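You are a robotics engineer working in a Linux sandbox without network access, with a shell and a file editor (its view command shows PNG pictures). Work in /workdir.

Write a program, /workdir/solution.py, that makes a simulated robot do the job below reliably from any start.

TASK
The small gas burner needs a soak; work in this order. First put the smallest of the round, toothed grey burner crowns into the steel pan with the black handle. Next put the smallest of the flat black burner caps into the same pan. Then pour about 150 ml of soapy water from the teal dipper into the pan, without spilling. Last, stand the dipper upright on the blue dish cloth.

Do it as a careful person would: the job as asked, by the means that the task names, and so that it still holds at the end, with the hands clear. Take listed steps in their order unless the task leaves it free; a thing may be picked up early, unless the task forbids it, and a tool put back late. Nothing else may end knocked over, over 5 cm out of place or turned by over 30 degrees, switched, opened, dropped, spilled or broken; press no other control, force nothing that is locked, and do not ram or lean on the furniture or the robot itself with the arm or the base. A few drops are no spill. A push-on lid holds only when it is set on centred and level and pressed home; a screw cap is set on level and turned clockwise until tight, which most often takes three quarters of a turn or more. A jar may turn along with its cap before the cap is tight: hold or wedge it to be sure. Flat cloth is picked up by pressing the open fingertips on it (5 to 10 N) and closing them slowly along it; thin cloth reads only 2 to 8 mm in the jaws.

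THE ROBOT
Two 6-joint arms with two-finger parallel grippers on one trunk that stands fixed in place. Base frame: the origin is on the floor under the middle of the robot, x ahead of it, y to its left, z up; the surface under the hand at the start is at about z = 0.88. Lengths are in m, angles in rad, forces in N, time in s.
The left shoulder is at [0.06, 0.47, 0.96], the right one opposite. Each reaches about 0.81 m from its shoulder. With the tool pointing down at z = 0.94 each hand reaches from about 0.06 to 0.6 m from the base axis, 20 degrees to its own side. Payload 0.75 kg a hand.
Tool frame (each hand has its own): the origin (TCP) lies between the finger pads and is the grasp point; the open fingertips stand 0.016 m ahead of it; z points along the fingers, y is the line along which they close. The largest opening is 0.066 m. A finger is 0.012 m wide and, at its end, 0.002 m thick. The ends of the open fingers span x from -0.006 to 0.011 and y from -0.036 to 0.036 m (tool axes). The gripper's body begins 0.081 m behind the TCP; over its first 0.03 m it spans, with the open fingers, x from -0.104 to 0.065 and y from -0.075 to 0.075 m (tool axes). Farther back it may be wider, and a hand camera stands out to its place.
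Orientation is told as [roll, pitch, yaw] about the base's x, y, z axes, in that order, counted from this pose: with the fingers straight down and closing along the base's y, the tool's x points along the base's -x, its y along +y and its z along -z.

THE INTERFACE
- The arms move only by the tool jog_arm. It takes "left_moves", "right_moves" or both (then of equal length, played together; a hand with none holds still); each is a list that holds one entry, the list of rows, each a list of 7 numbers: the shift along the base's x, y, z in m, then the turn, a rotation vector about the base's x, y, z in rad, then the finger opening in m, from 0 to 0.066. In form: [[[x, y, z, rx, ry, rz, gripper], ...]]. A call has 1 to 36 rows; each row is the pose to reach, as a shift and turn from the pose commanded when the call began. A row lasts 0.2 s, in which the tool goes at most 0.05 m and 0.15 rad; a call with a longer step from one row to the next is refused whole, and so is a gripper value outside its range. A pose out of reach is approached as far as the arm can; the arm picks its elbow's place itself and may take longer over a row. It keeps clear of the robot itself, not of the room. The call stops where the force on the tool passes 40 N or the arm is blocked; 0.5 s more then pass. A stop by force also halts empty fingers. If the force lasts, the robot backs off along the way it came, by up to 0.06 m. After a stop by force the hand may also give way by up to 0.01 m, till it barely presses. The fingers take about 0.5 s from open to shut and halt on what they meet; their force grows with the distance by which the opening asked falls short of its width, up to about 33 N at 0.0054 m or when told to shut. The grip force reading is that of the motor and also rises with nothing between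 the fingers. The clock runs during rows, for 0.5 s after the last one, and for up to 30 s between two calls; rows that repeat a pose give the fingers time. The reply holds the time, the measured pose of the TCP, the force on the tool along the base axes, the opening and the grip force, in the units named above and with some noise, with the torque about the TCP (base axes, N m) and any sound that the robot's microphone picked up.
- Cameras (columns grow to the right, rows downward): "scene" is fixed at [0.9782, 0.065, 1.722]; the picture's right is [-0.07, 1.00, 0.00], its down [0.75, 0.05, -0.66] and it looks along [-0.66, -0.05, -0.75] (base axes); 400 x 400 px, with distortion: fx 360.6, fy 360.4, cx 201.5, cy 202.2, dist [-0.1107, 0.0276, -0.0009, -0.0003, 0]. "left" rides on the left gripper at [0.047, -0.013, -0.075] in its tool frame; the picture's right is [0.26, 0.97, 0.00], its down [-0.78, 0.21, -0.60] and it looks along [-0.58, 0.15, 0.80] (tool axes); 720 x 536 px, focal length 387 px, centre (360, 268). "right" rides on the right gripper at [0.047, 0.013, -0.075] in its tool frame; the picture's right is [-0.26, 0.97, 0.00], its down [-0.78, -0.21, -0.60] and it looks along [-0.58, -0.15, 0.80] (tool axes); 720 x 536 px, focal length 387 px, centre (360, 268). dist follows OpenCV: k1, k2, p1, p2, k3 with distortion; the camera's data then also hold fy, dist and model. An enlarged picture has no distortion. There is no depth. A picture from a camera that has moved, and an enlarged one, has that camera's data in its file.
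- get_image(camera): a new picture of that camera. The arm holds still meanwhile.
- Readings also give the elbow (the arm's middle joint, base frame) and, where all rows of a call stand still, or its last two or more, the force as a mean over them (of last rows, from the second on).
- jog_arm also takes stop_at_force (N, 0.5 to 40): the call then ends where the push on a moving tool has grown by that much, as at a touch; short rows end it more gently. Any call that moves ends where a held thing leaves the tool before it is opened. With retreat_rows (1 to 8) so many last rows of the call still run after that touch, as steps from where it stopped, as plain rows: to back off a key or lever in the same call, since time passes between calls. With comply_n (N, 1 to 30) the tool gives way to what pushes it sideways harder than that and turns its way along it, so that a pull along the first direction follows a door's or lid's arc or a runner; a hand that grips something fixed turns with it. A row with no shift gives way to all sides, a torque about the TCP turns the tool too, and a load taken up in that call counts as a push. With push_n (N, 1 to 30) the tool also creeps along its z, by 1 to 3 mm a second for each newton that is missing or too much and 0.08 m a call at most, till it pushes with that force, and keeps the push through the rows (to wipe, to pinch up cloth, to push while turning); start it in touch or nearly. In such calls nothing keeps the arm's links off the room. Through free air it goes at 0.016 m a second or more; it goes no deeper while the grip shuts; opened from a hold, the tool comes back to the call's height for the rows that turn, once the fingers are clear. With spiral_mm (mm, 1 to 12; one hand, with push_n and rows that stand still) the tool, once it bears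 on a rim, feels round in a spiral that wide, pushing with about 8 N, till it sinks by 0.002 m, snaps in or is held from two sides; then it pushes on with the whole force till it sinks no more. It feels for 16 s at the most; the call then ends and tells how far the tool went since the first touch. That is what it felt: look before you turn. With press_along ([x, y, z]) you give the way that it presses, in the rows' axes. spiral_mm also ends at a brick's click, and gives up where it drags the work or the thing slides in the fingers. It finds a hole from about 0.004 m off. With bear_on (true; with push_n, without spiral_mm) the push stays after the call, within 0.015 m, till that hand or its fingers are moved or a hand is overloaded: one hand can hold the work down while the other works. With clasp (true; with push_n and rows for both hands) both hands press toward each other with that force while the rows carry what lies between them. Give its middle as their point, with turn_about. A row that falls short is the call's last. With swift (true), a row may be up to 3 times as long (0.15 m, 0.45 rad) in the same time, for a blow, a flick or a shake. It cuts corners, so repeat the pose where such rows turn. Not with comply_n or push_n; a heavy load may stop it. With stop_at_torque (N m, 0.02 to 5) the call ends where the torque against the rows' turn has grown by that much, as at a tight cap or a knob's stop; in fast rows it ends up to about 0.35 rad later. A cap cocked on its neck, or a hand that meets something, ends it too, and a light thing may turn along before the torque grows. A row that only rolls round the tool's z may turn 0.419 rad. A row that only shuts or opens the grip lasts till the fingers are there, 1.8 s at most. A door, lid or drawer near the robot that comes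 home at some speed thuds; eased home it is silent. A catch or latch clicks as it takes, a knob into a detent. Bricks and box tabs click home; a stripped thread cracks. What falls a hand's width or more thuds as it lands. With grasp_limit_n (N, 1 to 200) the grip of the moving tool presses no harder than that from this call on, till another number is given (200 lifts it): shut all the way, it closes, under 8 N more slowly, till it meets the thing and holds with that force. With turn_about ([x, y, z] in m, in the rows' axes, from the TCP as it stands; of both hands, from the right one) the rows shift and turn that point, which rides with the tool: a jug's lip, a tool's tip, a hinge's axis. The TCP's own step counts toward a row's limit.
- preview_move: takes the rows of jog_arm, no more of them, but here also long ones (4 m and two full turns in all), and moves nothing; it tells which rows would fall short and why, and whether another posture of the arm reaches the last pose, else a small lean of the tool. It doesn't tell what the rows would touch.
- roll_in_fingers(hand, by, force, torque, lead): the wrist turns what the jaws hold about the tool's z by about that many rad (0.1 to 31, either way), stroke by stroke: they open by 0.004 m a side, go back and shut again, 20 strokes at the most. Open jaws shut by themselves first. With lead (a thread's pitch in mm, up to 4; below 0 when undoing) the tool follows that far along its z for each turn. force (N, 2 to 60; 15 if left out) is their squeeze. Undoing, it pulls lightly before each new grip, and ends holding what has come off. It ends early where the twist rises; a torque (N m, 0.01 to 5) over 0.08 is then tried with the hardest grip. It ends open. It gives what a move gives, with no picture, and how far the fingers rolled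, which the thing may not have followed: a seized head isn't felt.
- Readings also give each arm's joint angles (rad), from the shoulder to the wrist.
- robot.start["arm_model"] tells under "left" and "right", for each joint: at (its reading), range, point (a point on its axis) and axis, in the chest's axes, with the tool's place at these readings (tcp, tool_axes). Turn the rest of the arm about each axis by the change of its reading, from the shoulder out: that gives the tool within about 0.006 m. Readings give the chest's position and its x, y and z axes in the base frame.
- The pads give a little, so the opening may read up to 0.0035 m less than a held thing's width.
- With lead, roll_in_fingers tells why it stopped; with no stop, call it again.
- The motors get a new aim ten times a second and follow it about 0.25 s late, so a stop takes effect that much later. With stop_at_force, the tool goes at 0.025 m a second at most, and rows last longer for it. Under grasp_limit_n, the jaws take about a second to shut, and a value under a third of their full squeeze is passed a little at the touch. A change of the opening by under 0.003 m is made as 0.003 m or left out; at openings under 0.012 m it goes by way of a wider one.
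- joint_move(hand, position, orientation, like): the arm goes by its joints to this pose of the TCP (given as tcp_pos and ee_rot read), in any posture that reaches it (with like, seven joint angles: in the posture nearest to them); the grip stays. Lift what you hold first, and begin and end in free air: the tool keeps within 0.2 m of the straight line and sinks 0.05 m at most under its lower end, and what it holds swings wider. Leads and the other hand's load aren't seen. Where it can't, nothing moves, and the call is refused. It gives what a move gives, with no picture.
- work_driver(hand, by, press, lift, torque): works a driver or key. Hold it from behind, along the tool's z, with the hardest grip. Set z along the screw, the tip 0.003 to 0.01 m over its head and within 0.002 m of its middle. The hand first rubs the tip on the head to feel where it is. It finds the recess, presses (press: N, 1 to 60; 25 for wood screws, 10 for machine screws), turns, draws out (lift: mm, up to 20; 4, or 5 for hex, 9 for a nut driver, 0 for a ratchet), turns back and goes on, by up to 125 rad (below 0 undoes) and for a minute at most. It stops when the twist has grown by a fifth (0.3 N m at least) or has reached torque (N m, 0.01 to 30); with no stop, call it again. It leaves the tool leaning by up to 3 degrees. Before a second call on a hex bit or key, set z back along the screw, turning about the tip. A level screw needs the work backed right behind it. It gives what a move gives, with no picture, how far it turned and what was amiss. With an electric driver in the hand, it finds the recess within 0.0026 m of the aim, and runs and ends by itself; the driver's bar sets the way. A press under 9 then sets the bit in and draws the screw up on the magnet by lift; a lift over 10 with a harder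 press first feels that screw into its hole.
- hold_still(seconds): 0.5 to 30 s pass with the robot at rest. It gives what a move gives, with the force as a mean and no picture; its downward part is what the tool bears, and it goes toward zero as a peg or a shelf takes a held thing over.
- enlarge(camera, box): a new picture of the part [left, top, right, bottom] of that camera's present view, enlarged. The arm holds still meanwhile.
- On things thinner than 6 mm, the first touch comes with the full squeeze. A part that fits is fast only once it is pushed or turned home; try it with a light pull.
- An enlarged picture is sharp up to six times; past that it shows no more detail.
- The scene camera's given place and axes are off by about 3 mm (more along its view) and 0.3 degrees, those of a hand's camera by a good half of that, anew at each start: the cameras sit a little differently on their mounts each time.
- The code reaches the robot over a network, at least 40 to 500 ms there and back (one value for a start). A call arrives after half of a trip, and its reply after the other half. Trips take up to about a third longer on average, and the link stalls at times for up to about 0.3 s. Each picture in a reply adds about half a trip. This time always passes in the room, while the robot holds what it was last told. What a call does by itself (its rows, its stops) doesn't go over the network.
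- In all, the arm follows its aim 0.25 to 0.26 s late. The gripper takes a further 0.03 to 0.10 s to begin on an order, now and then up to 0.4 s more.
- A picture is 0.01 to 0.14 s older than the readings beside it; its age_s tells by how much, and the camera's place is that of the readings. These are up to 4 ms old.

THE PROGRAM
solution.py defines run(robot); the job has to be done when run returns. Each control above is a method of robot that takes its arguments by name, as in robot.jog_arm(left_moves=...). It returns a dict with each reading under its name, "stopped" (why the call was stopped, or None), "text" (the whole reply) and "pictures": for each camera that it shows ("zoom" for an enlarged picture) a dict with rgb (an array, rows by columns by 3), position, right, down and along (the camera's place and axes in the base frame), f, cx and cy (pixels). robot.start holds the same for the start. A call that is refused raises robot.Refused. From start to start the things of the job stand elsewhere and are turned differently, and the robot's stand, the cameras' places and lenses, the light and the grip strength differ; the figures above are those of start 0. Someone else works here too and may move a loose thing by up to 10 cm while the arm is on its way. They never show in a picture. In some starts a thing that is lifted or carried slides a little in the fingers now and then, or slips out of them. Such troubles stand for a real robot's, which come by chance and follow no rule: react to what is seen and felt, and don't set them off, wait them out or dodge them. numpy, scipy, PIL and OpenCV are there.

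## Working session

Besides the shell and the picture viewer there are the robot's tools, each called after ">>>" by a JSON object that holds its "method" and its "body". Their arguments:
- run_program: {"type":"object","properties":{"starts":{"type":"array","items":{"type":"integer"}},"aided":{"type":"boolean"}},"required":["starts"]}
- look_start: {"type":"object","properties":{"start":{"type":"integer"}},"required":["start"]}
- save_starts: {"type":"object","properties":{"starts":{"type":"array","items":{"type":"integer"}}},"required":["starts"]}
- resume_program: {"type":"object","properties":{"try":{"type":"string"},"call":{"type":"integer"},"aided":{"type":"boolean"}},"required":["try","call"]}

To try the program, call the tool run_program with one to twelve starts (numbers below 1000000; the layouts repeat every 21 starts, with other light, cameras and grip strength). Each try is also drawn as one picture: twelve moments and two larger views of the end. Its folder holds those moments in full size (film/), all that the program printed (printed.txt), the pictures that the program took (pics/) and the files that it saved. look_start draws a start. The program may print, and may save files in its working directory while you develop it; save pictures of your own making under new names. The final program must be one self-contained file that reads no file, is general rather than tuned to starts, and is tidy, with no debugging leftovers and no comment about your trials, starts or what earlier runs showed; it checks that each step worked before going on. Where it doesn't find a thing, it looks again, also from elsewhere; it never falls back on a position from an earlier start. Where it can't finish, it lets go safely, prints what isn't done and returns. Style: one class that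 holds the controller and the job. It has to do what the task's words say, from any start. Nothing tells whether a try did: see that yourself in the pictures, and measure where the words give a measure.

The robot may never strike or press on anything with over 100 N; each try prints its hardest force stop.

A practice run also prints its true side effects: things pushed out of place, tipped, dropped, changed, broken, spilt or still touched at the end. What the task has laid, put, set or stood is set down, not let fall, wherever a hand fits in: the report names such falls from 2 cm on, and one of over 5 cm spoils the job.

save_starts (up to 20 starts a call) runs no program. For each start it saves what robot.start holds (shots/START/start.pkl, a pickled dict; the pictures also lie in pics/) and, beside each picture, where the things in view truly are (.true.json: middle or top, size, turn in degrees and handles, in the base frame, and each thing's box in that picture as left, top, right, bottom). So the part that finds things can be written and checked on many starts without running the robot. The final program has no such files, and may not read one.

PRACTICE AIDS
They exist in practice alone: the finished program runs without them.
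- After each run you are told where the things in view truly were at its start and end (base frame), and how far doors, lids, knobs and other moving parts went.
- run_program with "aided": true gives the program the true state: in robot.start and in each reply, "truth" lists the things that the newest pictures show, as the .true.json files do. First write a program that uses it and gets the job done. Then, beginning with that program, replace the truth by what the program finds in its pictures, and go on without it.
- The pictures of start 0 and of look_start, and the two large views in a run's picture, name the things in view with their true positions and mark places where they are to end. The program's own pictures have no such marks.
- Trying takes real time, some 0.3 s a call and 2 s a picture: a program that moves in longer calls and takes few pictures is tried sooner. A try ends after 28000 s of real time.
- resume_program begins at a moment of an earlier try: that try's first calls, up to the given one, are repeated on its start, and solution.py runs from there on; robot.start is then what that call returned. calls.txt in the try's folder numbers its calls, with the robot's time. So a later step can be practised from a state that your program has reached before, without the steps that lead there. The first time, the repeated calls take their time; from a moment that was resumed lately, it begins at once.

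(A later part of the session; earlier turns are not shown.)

```bash
cd /workdir && wc -l dev/*.py && sed -n 1,330p dev/main.py
```

```text
    55 dev/base.py
    11 dev/chk_scene.py
    33 dev/dbg.py
    10 dev/ed.py
    21 dev/exp1.py
    20 dev/exp2.py
    20 dev/fix1.py
   215 dev/fix2.py
    11 dev/fix3.py
    10 dev/fix4.py
    34 dev/geo.py
    81 dev/harness.py
    34 dev/kin.py
   953 dev/main.py
    15 dev/mont.py
     9 dev/off.py
   192 dev/p_head.py
    71 dev/shape.py
    34 dev/t1.py
    17 dev/t10.py
    16 dev/t2.py
    30 dev/t3.py
    11 dev/t4.py
    68 dev/t5.py
     7 dev/t6.py
    20 dev/t7.py
    12 dev/t8.py
    19 dev/t9.py
  2029 total
"""Puts the small burner's crown and cap into the pan, pours 150 ml of soapy water on them
and stands the dipper on the dish cloth."""
from types import SimpleNamespace as Record

import cv2
import numpy as np
from numpy.linalg import inv, norm
from scipy.optimize import brentq, least_squares
from scipy.spatial.transform import Rotation

TABLE = 0.88
TRAVEL_HEIGHT = 1.06
OPEN = 0.066
WANTED_ML = 150.0
UP = np.array([0.0, 0.0, 1.0])
TOOL_DOWN = np.diag([-1.0, 1.0, -1.0])
STOP_ROOM = 0.09
STRAIGHTEST_ELBOW = 0.36
JOINT_PLAY = np.array([0.002, 0.013, 0.007, 0.003, 0.004, 0.002])


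# ------------------------------------------------------------------ geometry

def turn(vector):
    return Rotation.from_rotvec(vector).as_matrix()


def turn_vector(matrix):
    return Rotation.from_matrix(matrix).as_rotvec()


def heading(angle):
    angle = np.asarray(angle, float)
    return np.stack([np.cos(angle), np.sin(angle), 0 * angle], -1)


def wrap(angle):
    return (angle + np.pi) % (2 * np.pi) - np.pi


def pose(position=(0, 0, 0), rotation=np.eye(3)):
    frame = np.zeros(np.broadcast_shapes(np.shape(position)[:-1], rotation.shape[:-2]) + (4, 4))
    frame[..., :3, :3], frame[..., :3, 3], frame[..., 3, 3] = rotation, position, 1
    return frame


def standing(position, yaw=0.0, height=TABLE):
    return pose([position[0], position[1], height], turn(UP * yaw))


def origin(frame):
    return frame[..., :3, 3]


def yaw_of(frame):
    return np.arctan2(frame[1, 0], frame[0, 0])


def lean_of(frame):
    return np.arccos(np.clip(abs(frame[2, 2]), 0, 1))


def apart(one, other):
    return norm(origin(one)[:2] - origin(other)[:2])


def apply(frame, points):
    return points @ np.swapaxes(frame[..., :3, :3], -1, -2) + origin(frame)[..., None, :]


def between(start, end, count=24):
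    share = np.linspace(0, 1, count)[:, None]
    spin = turn_vector(end[:3, :3] @ start[:3, :3].T)
    return pose(origin(start) + share * (origin(end) - origin(start)), turn(share * spin) @ start[:3, :3])


def rings(*radius_and_height, count=72):
    circle = heading(np.arange(count) * 2 * np.pi / count)
    return np.vstack([circle * radius + UP * height for radius, height in radius_and_height])


def finger(gap, side):
    """Corners of one finger's cross-sections from its tip to its root, in the tool's frame."""
    return np.array([[0.002 + edge * (0.007 + 0.31 * back), side * (gap / 2 + out), 0.016 - back]
                     for back in np.linspace(0, 0.072, 10) for edge in (-1, 1)
                     for out in (0.1 * back, 0.002 + 0.375 * back)])


def block(*spans):
    return np.stack(np.meshgrid(*spans), -1).reshape(-1, 3)


def hand_parts(gap):
    return [finger(gap, -1), finger(gap, 1), block((-0.03, 0.065), (-0.075, 0.075), (-0.16, -0.078)),
            block((-0.104, -0.03), (-0.025, 0.025), (-0.125, -0.078))]


def hand(gap):
    body = block(np.linspace(-0.104, 0.065, 9), np.linspace(-0.075, 0.075, 7), -0.078)
    return np.vstack([finger(gap, -1), finger(gap, 1), body])


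# ------------------------------------------------------------------ kinematics

def chain(arm, angles):
    """The tool's frames at rows of joint angles, and their Jacobians."""
    frame, axes, points = pose(np.zeros((len(angles), 3))), [], []
    for axis, point, angle in zip(arm.axes, arm.points, (angles - arm.home).T):
        axes.append(frame[:, :3, :3] @ axis)
        points.append(frame[:, :3, :3] @ point + origin(frame))
        rotation = turn(angle[:, None] * axis)
        frame = frame @ pose(point - rotation @ point, rotation)
    frame, axes = frame @ arm.tool, np.stack(axes, 1)
    sweeps = np.cross(axes, origin(frame)[:, None] - np.stack(points, 1))
    return frame, np.concatenate([sweeps, 0.2 * axes], 2).transpose(0, 2, 1)


def true_tool(arm, angles):
    return pose(arm.shift) @ chain(arm, np.atleast_2d(angles) + arm.offsets)[0]


def solve(arm, frames):
    """Joint readings that truly bring the tool to the frames; not numbers where it cannot get."""
    frames = pose(-arm.shift) @ np.reshape(frames, (-1, 4, 4))
    angles = np.tile([0, 0, 1.3, 0, 1.5, 0.0], (len(frames), 1))
    way = origin(frames) - arm.points[1]
    angles[:, 0] = np.arctan2(way[:, 1], way[:, 0])
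    for _ in range(30):
        reached, jacobian = chain(arm, angles)
        spin = turn_vector(frames[:, :3, :3] @ reached[:, :3, :3].transpose(0, 2, 1))
        miss = np.c_[origin(frames) - origin(reached), 0.2 * spin]
        if np.abs(miss).max() < 1e-5:
            break
        across = jacobian.transpose(0, 2, 1)
        step = np.linalg.solve(across @ jacobian + 1e-5 * np.eye(6), across @ miss[..., None])[..., 0]
        angles += step / np.maximum(1, np.abs(step).max(1, keepdims=True) / 0.4)
    angles -= arm.offsets
    angles[:, 5] = wrap(angles[:, 5])
    angles[norm(miss, axis=1) > 1e-3] = np.nan
    return angles


def continuous(roll, angles):
    """Paths of joint angles with the wrist's roll going on from `roll` without a jump."""
    angles = angles.copy()
    steps = wrap(np.diff(angles[..., 5], axis=-1, prepend=roll))
    angles[..., 5] = roll + np.cumsum(steps, -1)
    return angles


def margin(arm, angles):
    """How far the joints stay from their stops."""
    return np.nan_to_num(np.minimum(angles - arm.limits[0], arm.limits[1] - angles).min(-1), nan=-1.0)


# ------------------------------------------------------------------ pictures

def view_of(picture):
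    axes = Rotation.from_matrix(np.c_[picture['right'], picture['down'], picture['along']]).as_matrix()
    return Record(rgb=picture['rgb'], frame=pose(picture['position'], axes), dist=picture.get('dist', (0, 0)),
                  focal=np.array([picture['f'], picture.get('fy', picture['f'])]),
                  centre=np.array([picture['cx'], picture['cy']]),
                  free=np.pad(np.ones(np.subtract(picture['rgb'].shape[:2], 4), np.float32), 2))


def project(view, points):
    local = (points - origin(view.frame)) @ view.frame[:3, :3]
    ray = local[..., :2] / np.maximum(local[..., 2:], 1e-3)
    square = np.minimum((ray ** 2).sum(-1, keepdims=True), 1.5)
    return ray * (1 + view.dist[0] * square + view.dist[1] * square ** 2) * view.focal + view.centre


def pixel_size(view, point):
    return norm(point - origin(view.frame)) / view.focal[0]


def sample(image, pixels):
    pixels = np.clip(pixels - 0.5, -1e4, 1e4).astype(np.float32)
    return cv2.remap(image, pixels[..., 0], pixels[..., 1], cv2.INTER_LINEAR, borderMode=cv2.BORDER_REPLICATE)


def cover(view, points, border):
    """Marks the part of a picture that a convex body hides."""
    hull = cv2.convexHull(np.int32(np.clip(project(view, points), -1e4, 1e4)))
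    cv2.fillConvexPoly(view.free, hull, 0)
    cv2.polylines(view.free, [hull], True, 0, 2 * border)


def level_grid(middle, height, half, step):
    span = np.arange(-half, half + 1e-9, step)
    return np.stack(np.broadcast_arrays(middle[0] + span[:, None], middle[1] + span, height), -1)


def darkness(view):
    grey = view.rgb.mean(2, dtype=np.float32)
    return -grey / max(np.percentile(grey, 80), 30)


def tealness(view):
    return view.rgb @ np.float32([-1, 2, -1]) / 120


def ring_score(image, free, radius, soft, signed):
    """How much of a circle of this radius (in cells) round each cell runs along an edge."""
    smooth = cv2.GaussianBlur(image, (0, 0), 1.0)
    slope = -np.gradient(smooth, axis=0) - 1j * np.gradient(smooth, axis=1)
    slope = free * slope / (np.abs(slope) + soft)
    span = np.arange(-int(radius) - 3, int(radius) + 4)
    offset = span[:, None] + 1j * span
    weight = np.exp(-0.5 * (np.abs(offset) - radius) ** 2)
    outward = offset / np.maximum(np.abs(offset), 1)
    terms = [(slope ** power, outward ** power * weight / weight.sum()) for power in ((1, 2) if signed else (2,))]
    return sum(cv2.filter2D(np.float32(part(field)), -1, np.float32(part(kernel)), borderType=cv2.BORDER_CONSTANT)
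               for field, kernel in terms for part in (np.real, np.imag)) / len(terms)


def candidates(view, kind, middle, half):
    """Places within `half` of the middle where a thing of this kind may stand, the likeliest first."""
    step = 0.002
    cells = level_grid(middle, TABLE + kind.height, half + kind.radius + 0.01, step)
    pixels = project(view, cells)
    image = cv2.GaussianBlur(kind.image(view), (0, 0), max(0.3, 0.4 * step / pixel_size(view, middle)))
    score = ring_score(sample(image, pixels), sample(view.free, pixels), kind.radius / step, kind.soft, kind.signed)
    score[np.abs(cells[..., :2] - middle[:2]).max(-1) > half] = 0
    best = (score >= cv2.dilate(score, np.ones((15, 15)))) & (score > 0.1)
    return cells[best][np.argsort(-score[best])]


def handle_direction(view, kind, place):
    """The direction in which a bar of the handle's colour leaves the vessel, and how clearly it does."""
    angles = np.arange(0, 2 * np.pi, 0.02)
    axis = np.linspace(*kind.handle, 30)[7:-4]
    bar = heading(angles)[:, None] * axis[:, :1] + UP * axis[:, 2:] + [*place[:2], TABLE]
    aside = heading(angles + np.pi / 2)[:, None]
    coloured = np.float32(kind.image(view) > kind.handle_tone)
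    coloured = cv2.GaussianBlur(coloured, (0, 0), 0.003 / pixel_size(view, place))
    left, middle, right = (sample(coloured, project(view, bar + aside * shift)) for shift in (-0.022, 0, 0.022))
    free = sample(view.free, project(view, bar))
    score = (free * middle * (1 - 0.6 * np.maximum(left, right))).mean(1) + 0.3 * (free * middle).min(1)
    score = cv2.GaussianBlur(np.tile(score, 3)[None], (0, 0), 3)[0, len(angles):-len(angles)]
    return wrap(angles[np.argmax(score)]), score.max()


def is_toothed(view, frame):
    image = cv2.GaussianBlur(darkness(view), (0, 0), max(0.7, 0.0005 / pixel_size(view, origin(frame))))
    circle = rings((0.018, CROWN.height + 0.005), count=240)
    profile = np.tile(sample(image, project(view, apply(frame, circle))[None]), 3)
    return np.median(np.abs(profile - cv2.GaussianBlur(profile, (0, 0), 4))) > 0.014


def outline(view, frame, parts):
    """Points on the outline of a thing made of convex parts: (own points, pixels, outward normals)."""
    hulls, found = [], []
    for cloud, count in parts:
        corners = project(view, apply(frame, cloud)).astype(np.float32)
        hull = cv2.convexHull(corners, returnPoints=False)[:, 0]
        hulls.append(corners[hull])
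        hull = np.r_[hull, hull[0]]
        way = np.r_[0, np.cumsum(norm(np.diff(corners[hull], axis=0), axis=1))]
        stops = np.arange(count) * way[-1] / count
        points = np.stack([np.interp(stops, way, axis) for axis in cloud[hull].T], -1)
        pixels = project(view, apply(frame, points))
        along = np.roll(pixels, -1, 0) - np.roll(pixels, 1, 0)
        found.append(np.c_[points, pixels, along[:, ::-1] * [1, -1] / (norm(along, axis=1, keepdims=True) + 1e-9)])
    found = np.array([row for own, rows in zip(hulls, found) for row in rows
                      if all(hull is own or cv2.pointPolygonTest(hull, tuple(row[3:5]), True) < -2 for hull in hulls)])
    return found[:, :3], found[:, 3:5], found[:, 5:]


def edge_offsets(image, pixels, normals, reach, signed):
    """How far along each normal the image falls off most steeply, and by how much it falls there."""
    steps = np.arange(-int(reach) - 3, int(reach) + 3.1, 0.5)
    profile = sample(image, pixels[:, None] + normals[:, None] * steps[:, None])
    fall = profile[:, :-6] - profile[:, 6:]
    if not signed:
        fall = cv2.GaussianBlur(np.abs(fall), (7, 1), 0)
    steps = steps[3:-3]
    best = np.argmax(fall * (1 - 0.4 * (steps / steps[-1]) ** 2), axis=1)
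    height = fall[np.arange(len(fall)), best]
    weight = np.maximum(fall - 0.6 * height[:, None], 0) * (np.abs(steps - steps[best, None]) <= 2.5) + 1e-12
    return weight @ steps / weight.sum(1), height


def fit(view, kind, frame, spread, reach, pivot=(0, 0, 0)):
    """Moves a thing's outline onto the picture's edges, which lie within `reach` of it. `spread` tells how far
    it may shift and turn about its `pivot`. Returns its frame and the share of its outline that was found."""
    image = cv2.GaussianBlur(kind.image(view), (0, 0), 0.8)
    size, spread, change = pixel_size(view, origin(frame)), np.array(spread), np.zeros(6)

    def moved(x):
        about = frame @ pose(pivot)
        return pose(origin(about) + x[:3] * spread[:3], turn(x[3:] * spread[3:]) @ about[:3, :3]) @ inv(pose(pivot))

    def misses(x):
        return ((project(view, apply(moved(x), points)) - edges) * normals).sum(1)[seen] * size

    def cost(x):
        miss = misses(x) / max(reach / 5, 0.5 * size)
        return np.r_[np.sign(miss) * np.sqrt(np.log1p(miss ** 2)) * 0.7, x]

    for reach in np.geomspace(reach, 0.0015, 5):
        points, pixels, normals = outline(view, moved(change), kind.parts)
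        offsets, falls = edge_offsets(image, pixels, normals, max(reach / size, 1.5), kind.signed)
        edges = pixels + normals * offsets[:, None]
        seen = (falls > kind.contrast) & (sample(view.free, edges[None])[0] > 0.99)
        change = least_squares(cost, change, max_nfev=12).x
    return moved(change), np.sum(np.abs(misses(change)) < max(0.0009, size)) / len(points)


# ------------------------------------------------------------------ the things

CROWN = Record(name='crown', gap=0.046, radius=0.023, height=0.015, top=0.02, handle=None, toothed=True, tips=0.003,
               image=darkness, signed=True, soft=0.04, contrast=0.06, share=0.45, tilt_error=1.0,
               parts=[(rings((0.0236, 0.012), (0.0236, 0.014), (0.0213, 0.02)), 60)])
CAP = Record(name='cap', gap=0.053, radius=0.0265, height=0.003, top=0.005, handle=None, toothed=False, tips=-0.003,
             image=darkness, signed=True, soft=0.04, contrast=0.1, share=0.55, tilt_error=0.02,
             parts=[(rings((0.0265, 0.0008), (0.0265, 0.0035), (0.0251, 0.005)), 60)])
PAN = Record(name='pan', radius=0.068, height=0.071, top=0.072, inside=0.064, floor=0.004,
             handle=np.array([[0.08, 0, 0.06], [0.21, 0, 0.087]]), handle_tone=-0.42,
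             image=darkness, signed=False, soft=0.01, contrast=0.03, share=0.45, tilt_error=0.05,
             parts=[(np.vstack([rings((0.0682, 0.071)), [[x, 40 * x * x - 0.076, 0.071] for x in (-.008, 0, .008)]]), 100)])
DIPPER = Record(name='dipper', gap=0.02, radius=0.075, height=0.082, top=0.088, 
                handle=np.array([[0.08, 0, 0.078], [0.2, 0, 0.084]]), handle_tone=0.45,
                image=tealness, signed=True, soft=0.05, contrast=0.15, share=0.35, tilt_error=0.012,
                parts=[(rings((0.0752, 0.079), (0.0752, 0.082), (0.074, 0.083)), 100),
                       (rings((0.071, 0.078), (0.0563, 0.0025), (0.0538, 0)), 100),
                       (np.array([[x, side * width, z] for x, width, heights in
                                  ((0.08, 0.011, (0.0745, 0.0825)), (0.19, 0.0131, (0.0815, 0.0863)))
                                  for side in (-1, 1) for z in heights]), 60)])
KINDS = {kind.name: kind for kind in (CROWN, CAP, PAN, DIPPER)}
```

```bash
cd /workdir && sed -n 330,680p dev/main.py
```

```text
KINDS = {kind.name: kind for kind in (CROWN, CAP, PAN, DIPPER)}
CLOTH_SIDE = 0.2

# The hand takes the dipper's handle from its sides, leaning back so that the handle's end bears under the hand.
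HANDLE_ROTATION = turn(UP * np.pi) @ turn([0, -0.5, 0]) @ TOOL_DOWN
HANDLE_GRIP = pose(np.array([0.11, 0, 0.082]) + 0.03 * HANDLE_ROTATION[:, 2], HANDLE_ROTATION)
GRIPPED = np.array([0.11, 0, 0.078])
DIPPER_BODY = np.vstack([rings((0.056, 0), (0.062, 0.03), (0.076, 0.08), count=24), rings((0.03, 0), count=8),
                         [[x, 0, 0.076] for x in np.linspace(0.09, 0.207, 8)]])
# A slow stream runs down the dipper's wall and leaves it at the foot, so foot and spout both go over the pan.
DIPPER_FOOT = np.array([0, -0.056, 0])
DIPPER_LIP = np.array([0, -0.085, 0.083])
FOOT_BEHIND = 0.036
CARRY_HEIGHT = 0.995


def water_below(tilt, point):
    """Millilitres that the dipper holds under a level through its own `point` when it is tilted to its spout."""
    heights = np.arange(0.0025, 0.085, 0.001)
    radii = 0.0545 + 0.19 * heights
    cut = np.clip((point[1] + (point[2] - heights) / np.tan(max(tilt, 0.03))) / radii, -1, 1)
    return 1000 * np.sum(radii ** 2 * (np.pi - np.arccos(cut) + cut * np.sqrt(1 - cut ** 2)))


def water_line(view, frame):
    """Height of the water over the dipper's foot at points round its wall; not numbers where it is hidden."""
    angles = np.radians(np.arange(-60, 241, 2.0))
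    heights = np.arange(0.076, 0.025, -0.00025)
    wall = apply(frame, heading(angles)[:, None] * (0.0545 + 0.19 * heights)[:, None] + UP * heights[:, None])
    colours = sample(cv2.GaussianBlur(view.rgb.astype(np.float32), (0, 0), 0.8), project(view, wall))
    teal = colours[..., 0] < 0.55 * colours[..., 1]
    dry = np.clip(np.argmin(teal, axis=1), 0, len(heights) - 1)
    rows = np.arange(len(angles))
    toward = origin(view.frame) - origin(frame)
    facing = heading(angles) @ frame[:3, :3].T @ toward / norm(toward[:2]) < -0.35
    below = colours[rows, np.minimum(dry + 20, len(heights) - 1)].mean(1)
    good = facing & (dry > 4) & (below > 0.45 * np.median(below[facing]))
    return np.where(good, (wall[rows, dry, 2] - origin(frame)[2]) / frame[2, 2], np.nan)


class Soak:
    """The controller of both arms and the job."""

    def __init__(self, robot):
        self.robot = robot
        self.left, self.right = self.describe('left'), self.describe('right')
        self.note(robot.start)
        self.scene = view_of(robot.start['pictures']['scene'])
        self.scene_shift = np.zeros(3)
        self.places, self.marks = {}, {}
        self.hold = None
        self.poured = 0.0

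    # -------------------------------------------------------------- arms

    def describe(self, name):
        start = self.robot.start
        model, chest = start['arm_model'][name], np.array(start['chest position'])
        home, limits, points, axes = (np.delete(model[key], 2, 0) for key in ('at', 'range', 'point', 'axis'))
        limits = limits + [STOP_ROOM, -STOP_ROOM]
        limits[2, 0] = max(limits[2, 0], STRAIGHTEST_ELBOW)
        read = pose(start[name + '_tcp_pos'], Rotation.from_euler('xyz', start[name + '_ee_rot']).as_matrix() @ TOOL_DOWN)
        return Record(name=name, home=home, limits=limits.T, points=points + chest, axes=axes / norm(axes, axis=1)[:, None],
                      tool=pose(model['tcp'] + chest, Rotation.from_matrix(np.transpose(model['tool_axes'])).as_matrix()),
                      mount=inv(read) @ view_of(start['pictures'][name]).frame, mount_shift=np.zeros(3),
                      offsets=np.zeros(6), shift=np.zeros(3), sights=[], opening=OPEN, holding=None,
                      asked=np.delete(start[name + '_joint angles'], 2), slack=np.zeros(6))

    def note(self, reply):
        for arm in (self.left, self.right):
            arm.angles = np.delete(reply[arm.name + '_joint angles'], 2)
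            arm.gap = reply[arm.name + '_finger_gap']
        return reply

    def tool(self, arm):
        return true_tool(arm, arm.angles)[0]

    def jog(self, arm, path):
        """One call through rows of joint angles. A joint that turns back is also asked to take up its play."""
        before, lag = arm.angles, arm.asked - arm.angles
        slack, anchor, aims = arm.slack, arm.angles, [arm.asked]
        for angles in path:
            moved = np.abs(angles - anchor) > 0.002
            slack = np.where(moved, np.sign(angles - anchor) * JOINT_PLAY, slack)
            anchor = np.where(moved, angles, anchor)
            aims.append(np.clip(angles + lag + slack - arm.slack, arm.limits[0] + 0.01, arm.limits[1] - 0.01))
        frames = chain(arm, np.array(aims + aims[-1:] * 2))[0]
        spins = turn_vector(frames[1:, :3, :3] @ frames[0, :3, :3].T)
        rows = np.c_[origin(frames[1:]) - origin(frames[0]), spins, np.full(len(spins), arm.opening)]
        reply = self.note(self.robot.jog_arm(**{arm.name + '_moves': [rows.tolist()]}))
        stopped = reply['stopped'] or 'out of reach' in reply['text']
        arm.asked = arm.angles if stopped else aims[-1]
        stuck = np.clip(arm.slack + arm.asked - arm.angles - lag, -JOINT_PLAY, JOINT_PLAY)
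        arm.slack = np.where(np.abs(arm.angles - before) > 0.002, slack, stuck)
        return not stopped

    def follow(self, arm, path, speed=1.0):
        """Goes along a path of joint angles, easing in and out. False if the arm was stopped."""
        path = np.vstack([arm.angles, path])
        if np.isnan(path).any():
            raise RuntimeError(f'the {arm.name} arm does not reach there')
        path = np.clip(path, arm.limits[0] + 0.02, arm.limits[1] - 0.02)
        frames = chain(arm, path)[0]
        shifts = norm(np.diff(origin(frames), axis=0), axis=1)
        spins = norm(turn_vector(frames[1:, :3, :3] @ frames[:-1, :3, :3].transpose(0, 2, 1)), axis=1)
        way = np.r_[0, np.cumsum(np.maximum(shifts / 0.018, spins / 0.06) / speed + 1e-9)]
        calls = int(way[-1] // 32) + 1
        share = np.linspace(0, 1, int(way[-1] / calls) + 3)[1:]
        for call in range(calls):
            stops = (call + share ** 2 * (3 - 2 * share)) * way[-1] / calls
            if not self.jog(arm, np.stack([np.interp(stops, way, joint) for joint in path.T], -1)):
                return False
        return True

    def move(self, arm, frame, speed=1.0, within=None):
        """Goes straight to the frame, and once or twice more if it comes to rest over `within` off it."""
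        for _ in range(3):
            path = continuous(arm.angles[5], solve(arm, between(self.tool(arm), frame, 12)))
            if not self.follow(arm, path, speed):
                return False
            miss = inv(frame) @ self.tool(arm)
            if within is None or max(norm(origin(miss)), 0.1 * norm(turn_vector(miss[:3, :3]))) < within:
                break
        return True

    def travel(self, arm, frame):
        """Goes to the frame by way of a height that clears everything on the table."""
        stops = [arm.angles]
        for end in (self.tool(arm), frame):
            lifts = np.linspace(max(0, TRAVEL_HEIGHT - end[2, 3]), 0, 8)
            angles = solve(arm, pose(lifts[:, None] * UP) @ end)
            stops += list(angles[margin(arm, angles) > 0.05][:1])
        stops.append(solve(arm, frame)[0])
        return self.follow(arm, np.vstack([np.linspace(a, b, 12) for a, b in zip(stops, stops[1:])]))

    def grip(self, arm, opening):
        arm.opening = float(np.clip(opening, 0, OPEN))
        self.note(self.robot.jog_arm(**{arm.name + '_moves': [[[0, 0, 0, 0, 0, 0, arm.opening]] * 5]}))

    def wait(self, seconds):
        self.note(self.robot.hold_still(seconds=seconds))

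    def park(self, arm):
        self.travel(arm, pose([0.26, arm.points[1][1], 1.13], TOOL_DOWN))

    def clearance(self, points, ignore=(), in_pan=False):
        """How far each cloud of points stays from the things on the table."""
        gaps = [np.ones(points.shape[:-1])]
        for name, frame in self.places.items():
            kind, local = KINDS[name], apply(inv(frame), points)
            if name in ignore:
                continue
            radius = norm(local[..., :2], axis=-1)
            beside = kind.inside - radius if in_pan and kind is PAN else radius - kind.radius - 0.004
            above = local[..., 2] - kind.top
            gaps.append(np.hypot(np.maximum(beside, 0), np.maximum(above, 0)) + np.minimum(np.maximum(beside, above), 0))
            if kind.handle is not None:
                root, end = kind.handle
                along = np.clip((local[..., :1] - root[0]) / (end[0] - root[0]), 0, 1)
                gaps.append(norm(local - root - along * (end - root), axis=-1) - 0.012)
        return np.min(gaps, axis=(0, -1))

    # -------------------------------------------------------------- seeing

    def overview(self):
        view = view_of(self.robot.get_image(camera='scene')['pictures']['scene'])
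        view.frame = pose(self.scene_shift) @ view.frame
        return view

    def zoom(self, point, half):
        """An enlarged picture from the scene camera of what lies within `half` of the point."""
        size = self.scene.rgb.shape[0]
        width = int(np.clip(2 * half / pixel_size(self.scene, point), size / 6, size))
        corner = np.clip(project(self.scene, point) - width / 2, 0, size - width).astype(int).tolist()
        reply = self.robot.enlarge(camera='scene', box=corner + [corner[0] + width, corner[1] + width])
        view = view_of(reply['pictures']['zoom'])
        view.frame = pose(self.scene_shift) @ view.frame
        for arm in (self.left, self.right):
            for part in hand_parts(arm.gap):
                cover(view, apply(self.tool(arm), part), 3)
        return view

    def camera(self, arm):
        return self.tool(arm) @ pose(arm.mount_shift) @ arm.mount

    def hand_view(self, arm):
        view = view_of(self.robot.get_image(camera=arm.name)['pictures'][arm.name])
        view.frame = self.camera(arm)
        for side in (-1, 1):
            cover(view, apply(self.tool(arm), finger(arm.gap, side)), 12)
        if arm.holding:
            cover(view, apply(self.tool(arm), rings((0.03, 0), (0.03, 0.02))), 12)
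        return view

    @staticmethod
    def spot(view, kind, near, half, spread, yaw=None, height=TABLE):
        """The frame of a thing of this kind within `half` of `near` in the picture, or None."""
        lowered = Record(**{**vars(view), 'frame': pose(UP * (TABLE - height)) @ view.frame})
        for place in candidates(lowered, kind, near, half)[:4]:
            direction, clear = (0.0, 1.0) if kind.handle is None else handle_direction(view, kind, place)
            if clear < 0.4:
                if yaw is None:
                    continue
                direction = yaw
            frame, share = fit(view, kind, standing(place, direction, height), spread, 0.005)
            if share > kind.share and (kind.handle is not None or is_toothed(view, frame) == kind.toothed):
                return frame
        return None

    def look_for(self, kind, near, half):
        """Looks with the scene camera; what it finds also serves the hands as a landmark."""
        on_table = (0.01, 0.01, 1e-6, 1e-6, 1e-6, 0.05)
        known = self.places.get(kind.name)
        view = self.zoom(np.r_[near[:2], TABLE + kind.top / 2], half + (0.04 if kind.handle is None else 0.17))
        frame = self.spot(view, kind, near, half, on_table, None if known is None else yaw_of(known))
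        if frame is not None:
            mark = self.marks.get(kind.name)
            if mark is None or norm(mark.place - origin(frame)) > 0.004:
                self.marks[kind.name] = Record(place=origin(frame), error=0.002)
            self.places[kind.name] = frame
        return frame is not None

    def find(self, kind):
        """Finds a thing wherever it stands: near its last place, in the whole scene, and else with the hands."""
        if kind.name in self.places and self.look_for(kind, origin(self.places[kind.name]), 0.03):
            return
        for _ in range(2):
            places = candidates(self.overview(), kind, np.array([0.5, 0, TABLE]), 0.6)
            places = [place for place in places if 0.2 < place[0] < 0.75 and not self.in_pan(place, kind)]
            if any(self.look_for(kind, place, 0.02) for place in places[:8]):
                return
            self.park(self.left)
            self.park(self.right)
        for arm in (self.left, self.right) if kind is DIPPER else (self.right, self.left):
            for reach, angle in ((r, a) for r in (0.3, 0.48) for a in (0.1, 0.5, 0.9)):
                middle = arm.points[1] + reach * heading(-angle * np.sign(arm.points[1][1]))
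                if self.peer(arm, np.r_[middle[:2], TABLE], 0.22) and self.sight(arm, kind, middle, 0.15):
                    return
            self.park(arm)
        raise RuntimeError(f'the {kind.name} is nowhere to be seen')

    def in_pan(self, place, kind):
        return kind is not PAN and 'pan' in self.places and norm((place - origin(self.places['pan']))[:2]) < PAN.radius

    def peer(self, arm, point, distance, twist=0.0, lean=0.2):
        """Brings the hand where its camera sees the point between the fingertips."""
        outward = np.arctan2(*(point - arm.points[1])[1::-1])
        leans = lean + np.arange(0, 0.7, 0.1)
        rotations = turn(UP * outward) @ turn(leans[:, None] * [0, -1, 0]) @ turn(UP * twist) @ TOOL_DOWN
        frames = pose(point - rotations @ [0.03 - 0.4 * distance, 0, distance], rotations)
        good = margin(arm, solve(arm, frames)) > 0.1
        return good.any() and self.travel(arm, frames[np.argmax(good)])

    def sight(self, arm, kind, near=None, half=0.12):
        """Looks for a thing with the hand's camera, and learns from it how the arm's readings err."""
        known, sure = self.places.get(kind.name), len(arm.sights) >= 3
        tilt = 0.02 if sure or kind is CROWN else 0.07
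        spread = (0.01, 0.01, 0.004 if sure else 0.015, tilt, tilt, 0.05)
        view = self.hand_view(arm)
        frame = self.spot(view, kind, origin(known) if near is None else near, half, spread,
                          None if known is None else yaw_of(known))
        if frame is None or self.in_pan(origin(frame), kind):
            return False
        mark = self.marks.get(kind.name)
        if mark is None or norm((mark.place - origin(frame))[:2]) > (0.012 if sure else 0.06):
            mark = self.marks[kind.name] = Record(place=origin(standing(origin(frame))), error=0.03)
        seen = inv(view.frame) @ frame
        arm.sights.append(Record(angles=arm.angles, seen=seen, mark=mark, kind=kind))
        self.calibrate(arm)
        frame = self.camera(arm) @ seen
        self.places[kind.name] = standing(origin(frame), yaw_of(frame), (frame[2, 3] + TABLE) / 2)
        return True

    @staticmethod
    def calibrate(arm):
        """Fits the offsets of the arm's joints, foot and camera to all that its camera has seen."""
        marks = list({id(sight.mark): sight.mark for sight in arm.sights}.values())
        which = [[id(mark) for mark in marks].index(id(sight.mark)) for sight in arm.sights]
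        angles, seen = (np.array([getattr(sight, key) for sight in arm.sights]) for key in ('angles', 'seen'))
        middles = np.array([pose(UP * sight.kind.height) for sight in arm.sights])
        errors = 0.001 + 0.004 * norm(origin(seen), axis=1)[:, None]
        tilt_errors = np.array([[sight.kind.tilt_error] for sight in arm.sights])
        spread = np.r_[0.015, 0.015, 0.015, 0.05, 0.05, 0.02, 0.01, 0.01, 0.004, [0.0015] * 3]

        def cost(x):
            arm.offsets, arm.shift, arm.mount_shift = np.split(x[:12] * spread, [6, 9])
            places = np.array([mark.place + np.r_[shift * mark.error, 0]
                               for mark, shift in zip(marks, x[12:].reshape(-1, 2))])
            found = true_tool(arm, angles) @ pose(arm.mount_shift) @ arm.mount @ seen @ middles
            misses = (origin(found) - origin(middles) - places[which]) / errors
            return np.r_[x, misses.ravel(), (found[:, :2, 2] / tilt_errors).ravel()]

        cost(least_squares(cost, np.zeros(12 + 2 * len(marks)), loss='soft_l1', f_scale=1.5).x)

    def learn_arm(self, arm, kind, distance):
        """Looks at a thing from three sides, so that the arm's error is known before the hand goes near."""
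        for twist, lean, more in ((0.0, 0.2, 0.05), (1.1, 0.4, 0.0), (-1.1, 0.1, 0.02)):
            if self.peer(arm, origin(self.places[kind.name]) + UP * kind.height, distance + more, twist, lean):
                self.sight(arm, kind)

    def range_scene(self):
        """Corrects the scene camera's distance by the size at which it shows the standing dipper."""
        place = self.places['dipper']
        view = self.zoom(origin(place) + UP * 0.05, 0.115)
        frame, share = fit(view, DIPPER, place, (0.02, 0.02, 0.02, 1e-6, 1e-6, 0.02), 0.003)
        if share > 0.6:
            self.scene_shift = self.scene_shift + origin(place) - origin(frame)
            self.marks.clear()

    def find_cloth(self):
        """The middle of the blue cloth as the scene camera shows it now, or None."""
        view = self.overview()
        cells = level_grid((0.55, 0), TABLE, 0.55, 0.004)
        colours = sample(view.rgb * view.free[..., None], project(view, cells))
        shade = colours.mean(2)
        white = np.median(colours[shade > np.percentile(shade[shade > 0], 60)], axis=0)
        red, green, blue = np.moveaxis(colours / white, 2, 0)
        mask = (red < 0.72 * blue) & (red > 0.45 * blue) & (green < 0.93 * blue) & (blue > 0.3)
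        count, labels, stats, _ = cv2.connectedComponentsWithStats(cv2.morphologyEx(np.uint8(mask), cv2.MORPH_OPEN, np.ones((3, 3))))
        if count < 2:
            return None
        patch = cells[labels == 1 + np.argmax(stats[1:, cv2.CC_STAT_AREA])]
        middle, sides, _ = cv2.minAreaRect(np.float32(patch[:, :2]))
        return np.r_[middle, TABLE] if np.abs(np.subtract(sides, CLOTH_SIDE)).max() < 0.035 else None

    # -------------------------------------------------------------- crown and cap

    def plan_pinch(self, kind):
        """The tool's frame for taking a part from the table, with level fingertips clear of its neighbours."""
        arm, place = self.right, origin(self.places[kind.name])
        yaws, pitches = (grid.ravel() for grid in np.meshgrid(np.arange(-12, 12) * np.pi / 12, np.arange(-4, 5) * 0.15))
        rotations = turn(yaws[:, None] * UP) @ turn(pitches[:, None] * [0, 1, 0]) @ TOOL_DOWN
        lowest = np.sign(-rotations[:, 2, 0].round(3))
        tips = np.c_[0.002 + 0.004 * lowest, 0 * lowest, 0 * lowest + 0.016]
        frames = pose(place + UP * kind.tips, rotations) @ pose(-tips)
        angles = solve(arm, frames)
        reach = np.minimum(margin(arm, angles), margin(arm, solve(arm, pose(UP * 0.09) @ frames)))
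        room = self.clearance(apply(frames, hand(OPEN)), ignore=[kind.name])
        score = 30 * np.minimum(room, 0.03) + 3 * np.minimum(reach, 0.2) - np.abs(pitches)
        score -= 0.05 * np.abs(np.nan_to_num(angles[:, 5]))
        best = np.argmax(np.where(reach > 0.03, score, -np.inf))
        if reach[best] <= 0.03 or room[best] < -0.003:
            raise RuntimeError(f'the hand cannot get at the {kind.name}')
        return inv(pose(place)) @ frames[best]

    def close_in(self, arm, kind, grasp, backs):
        """Goes down to a thing step by step, looking after each step. False if it is no longer where it was."""
        for number, back in enumerate(backs):
            before = self.places[kind.name]
            goal = grasp(before, back)
            if not ((number or self.travel(arm, goal)) and self.move(arm, goal, 0.5, 0.003)):
```

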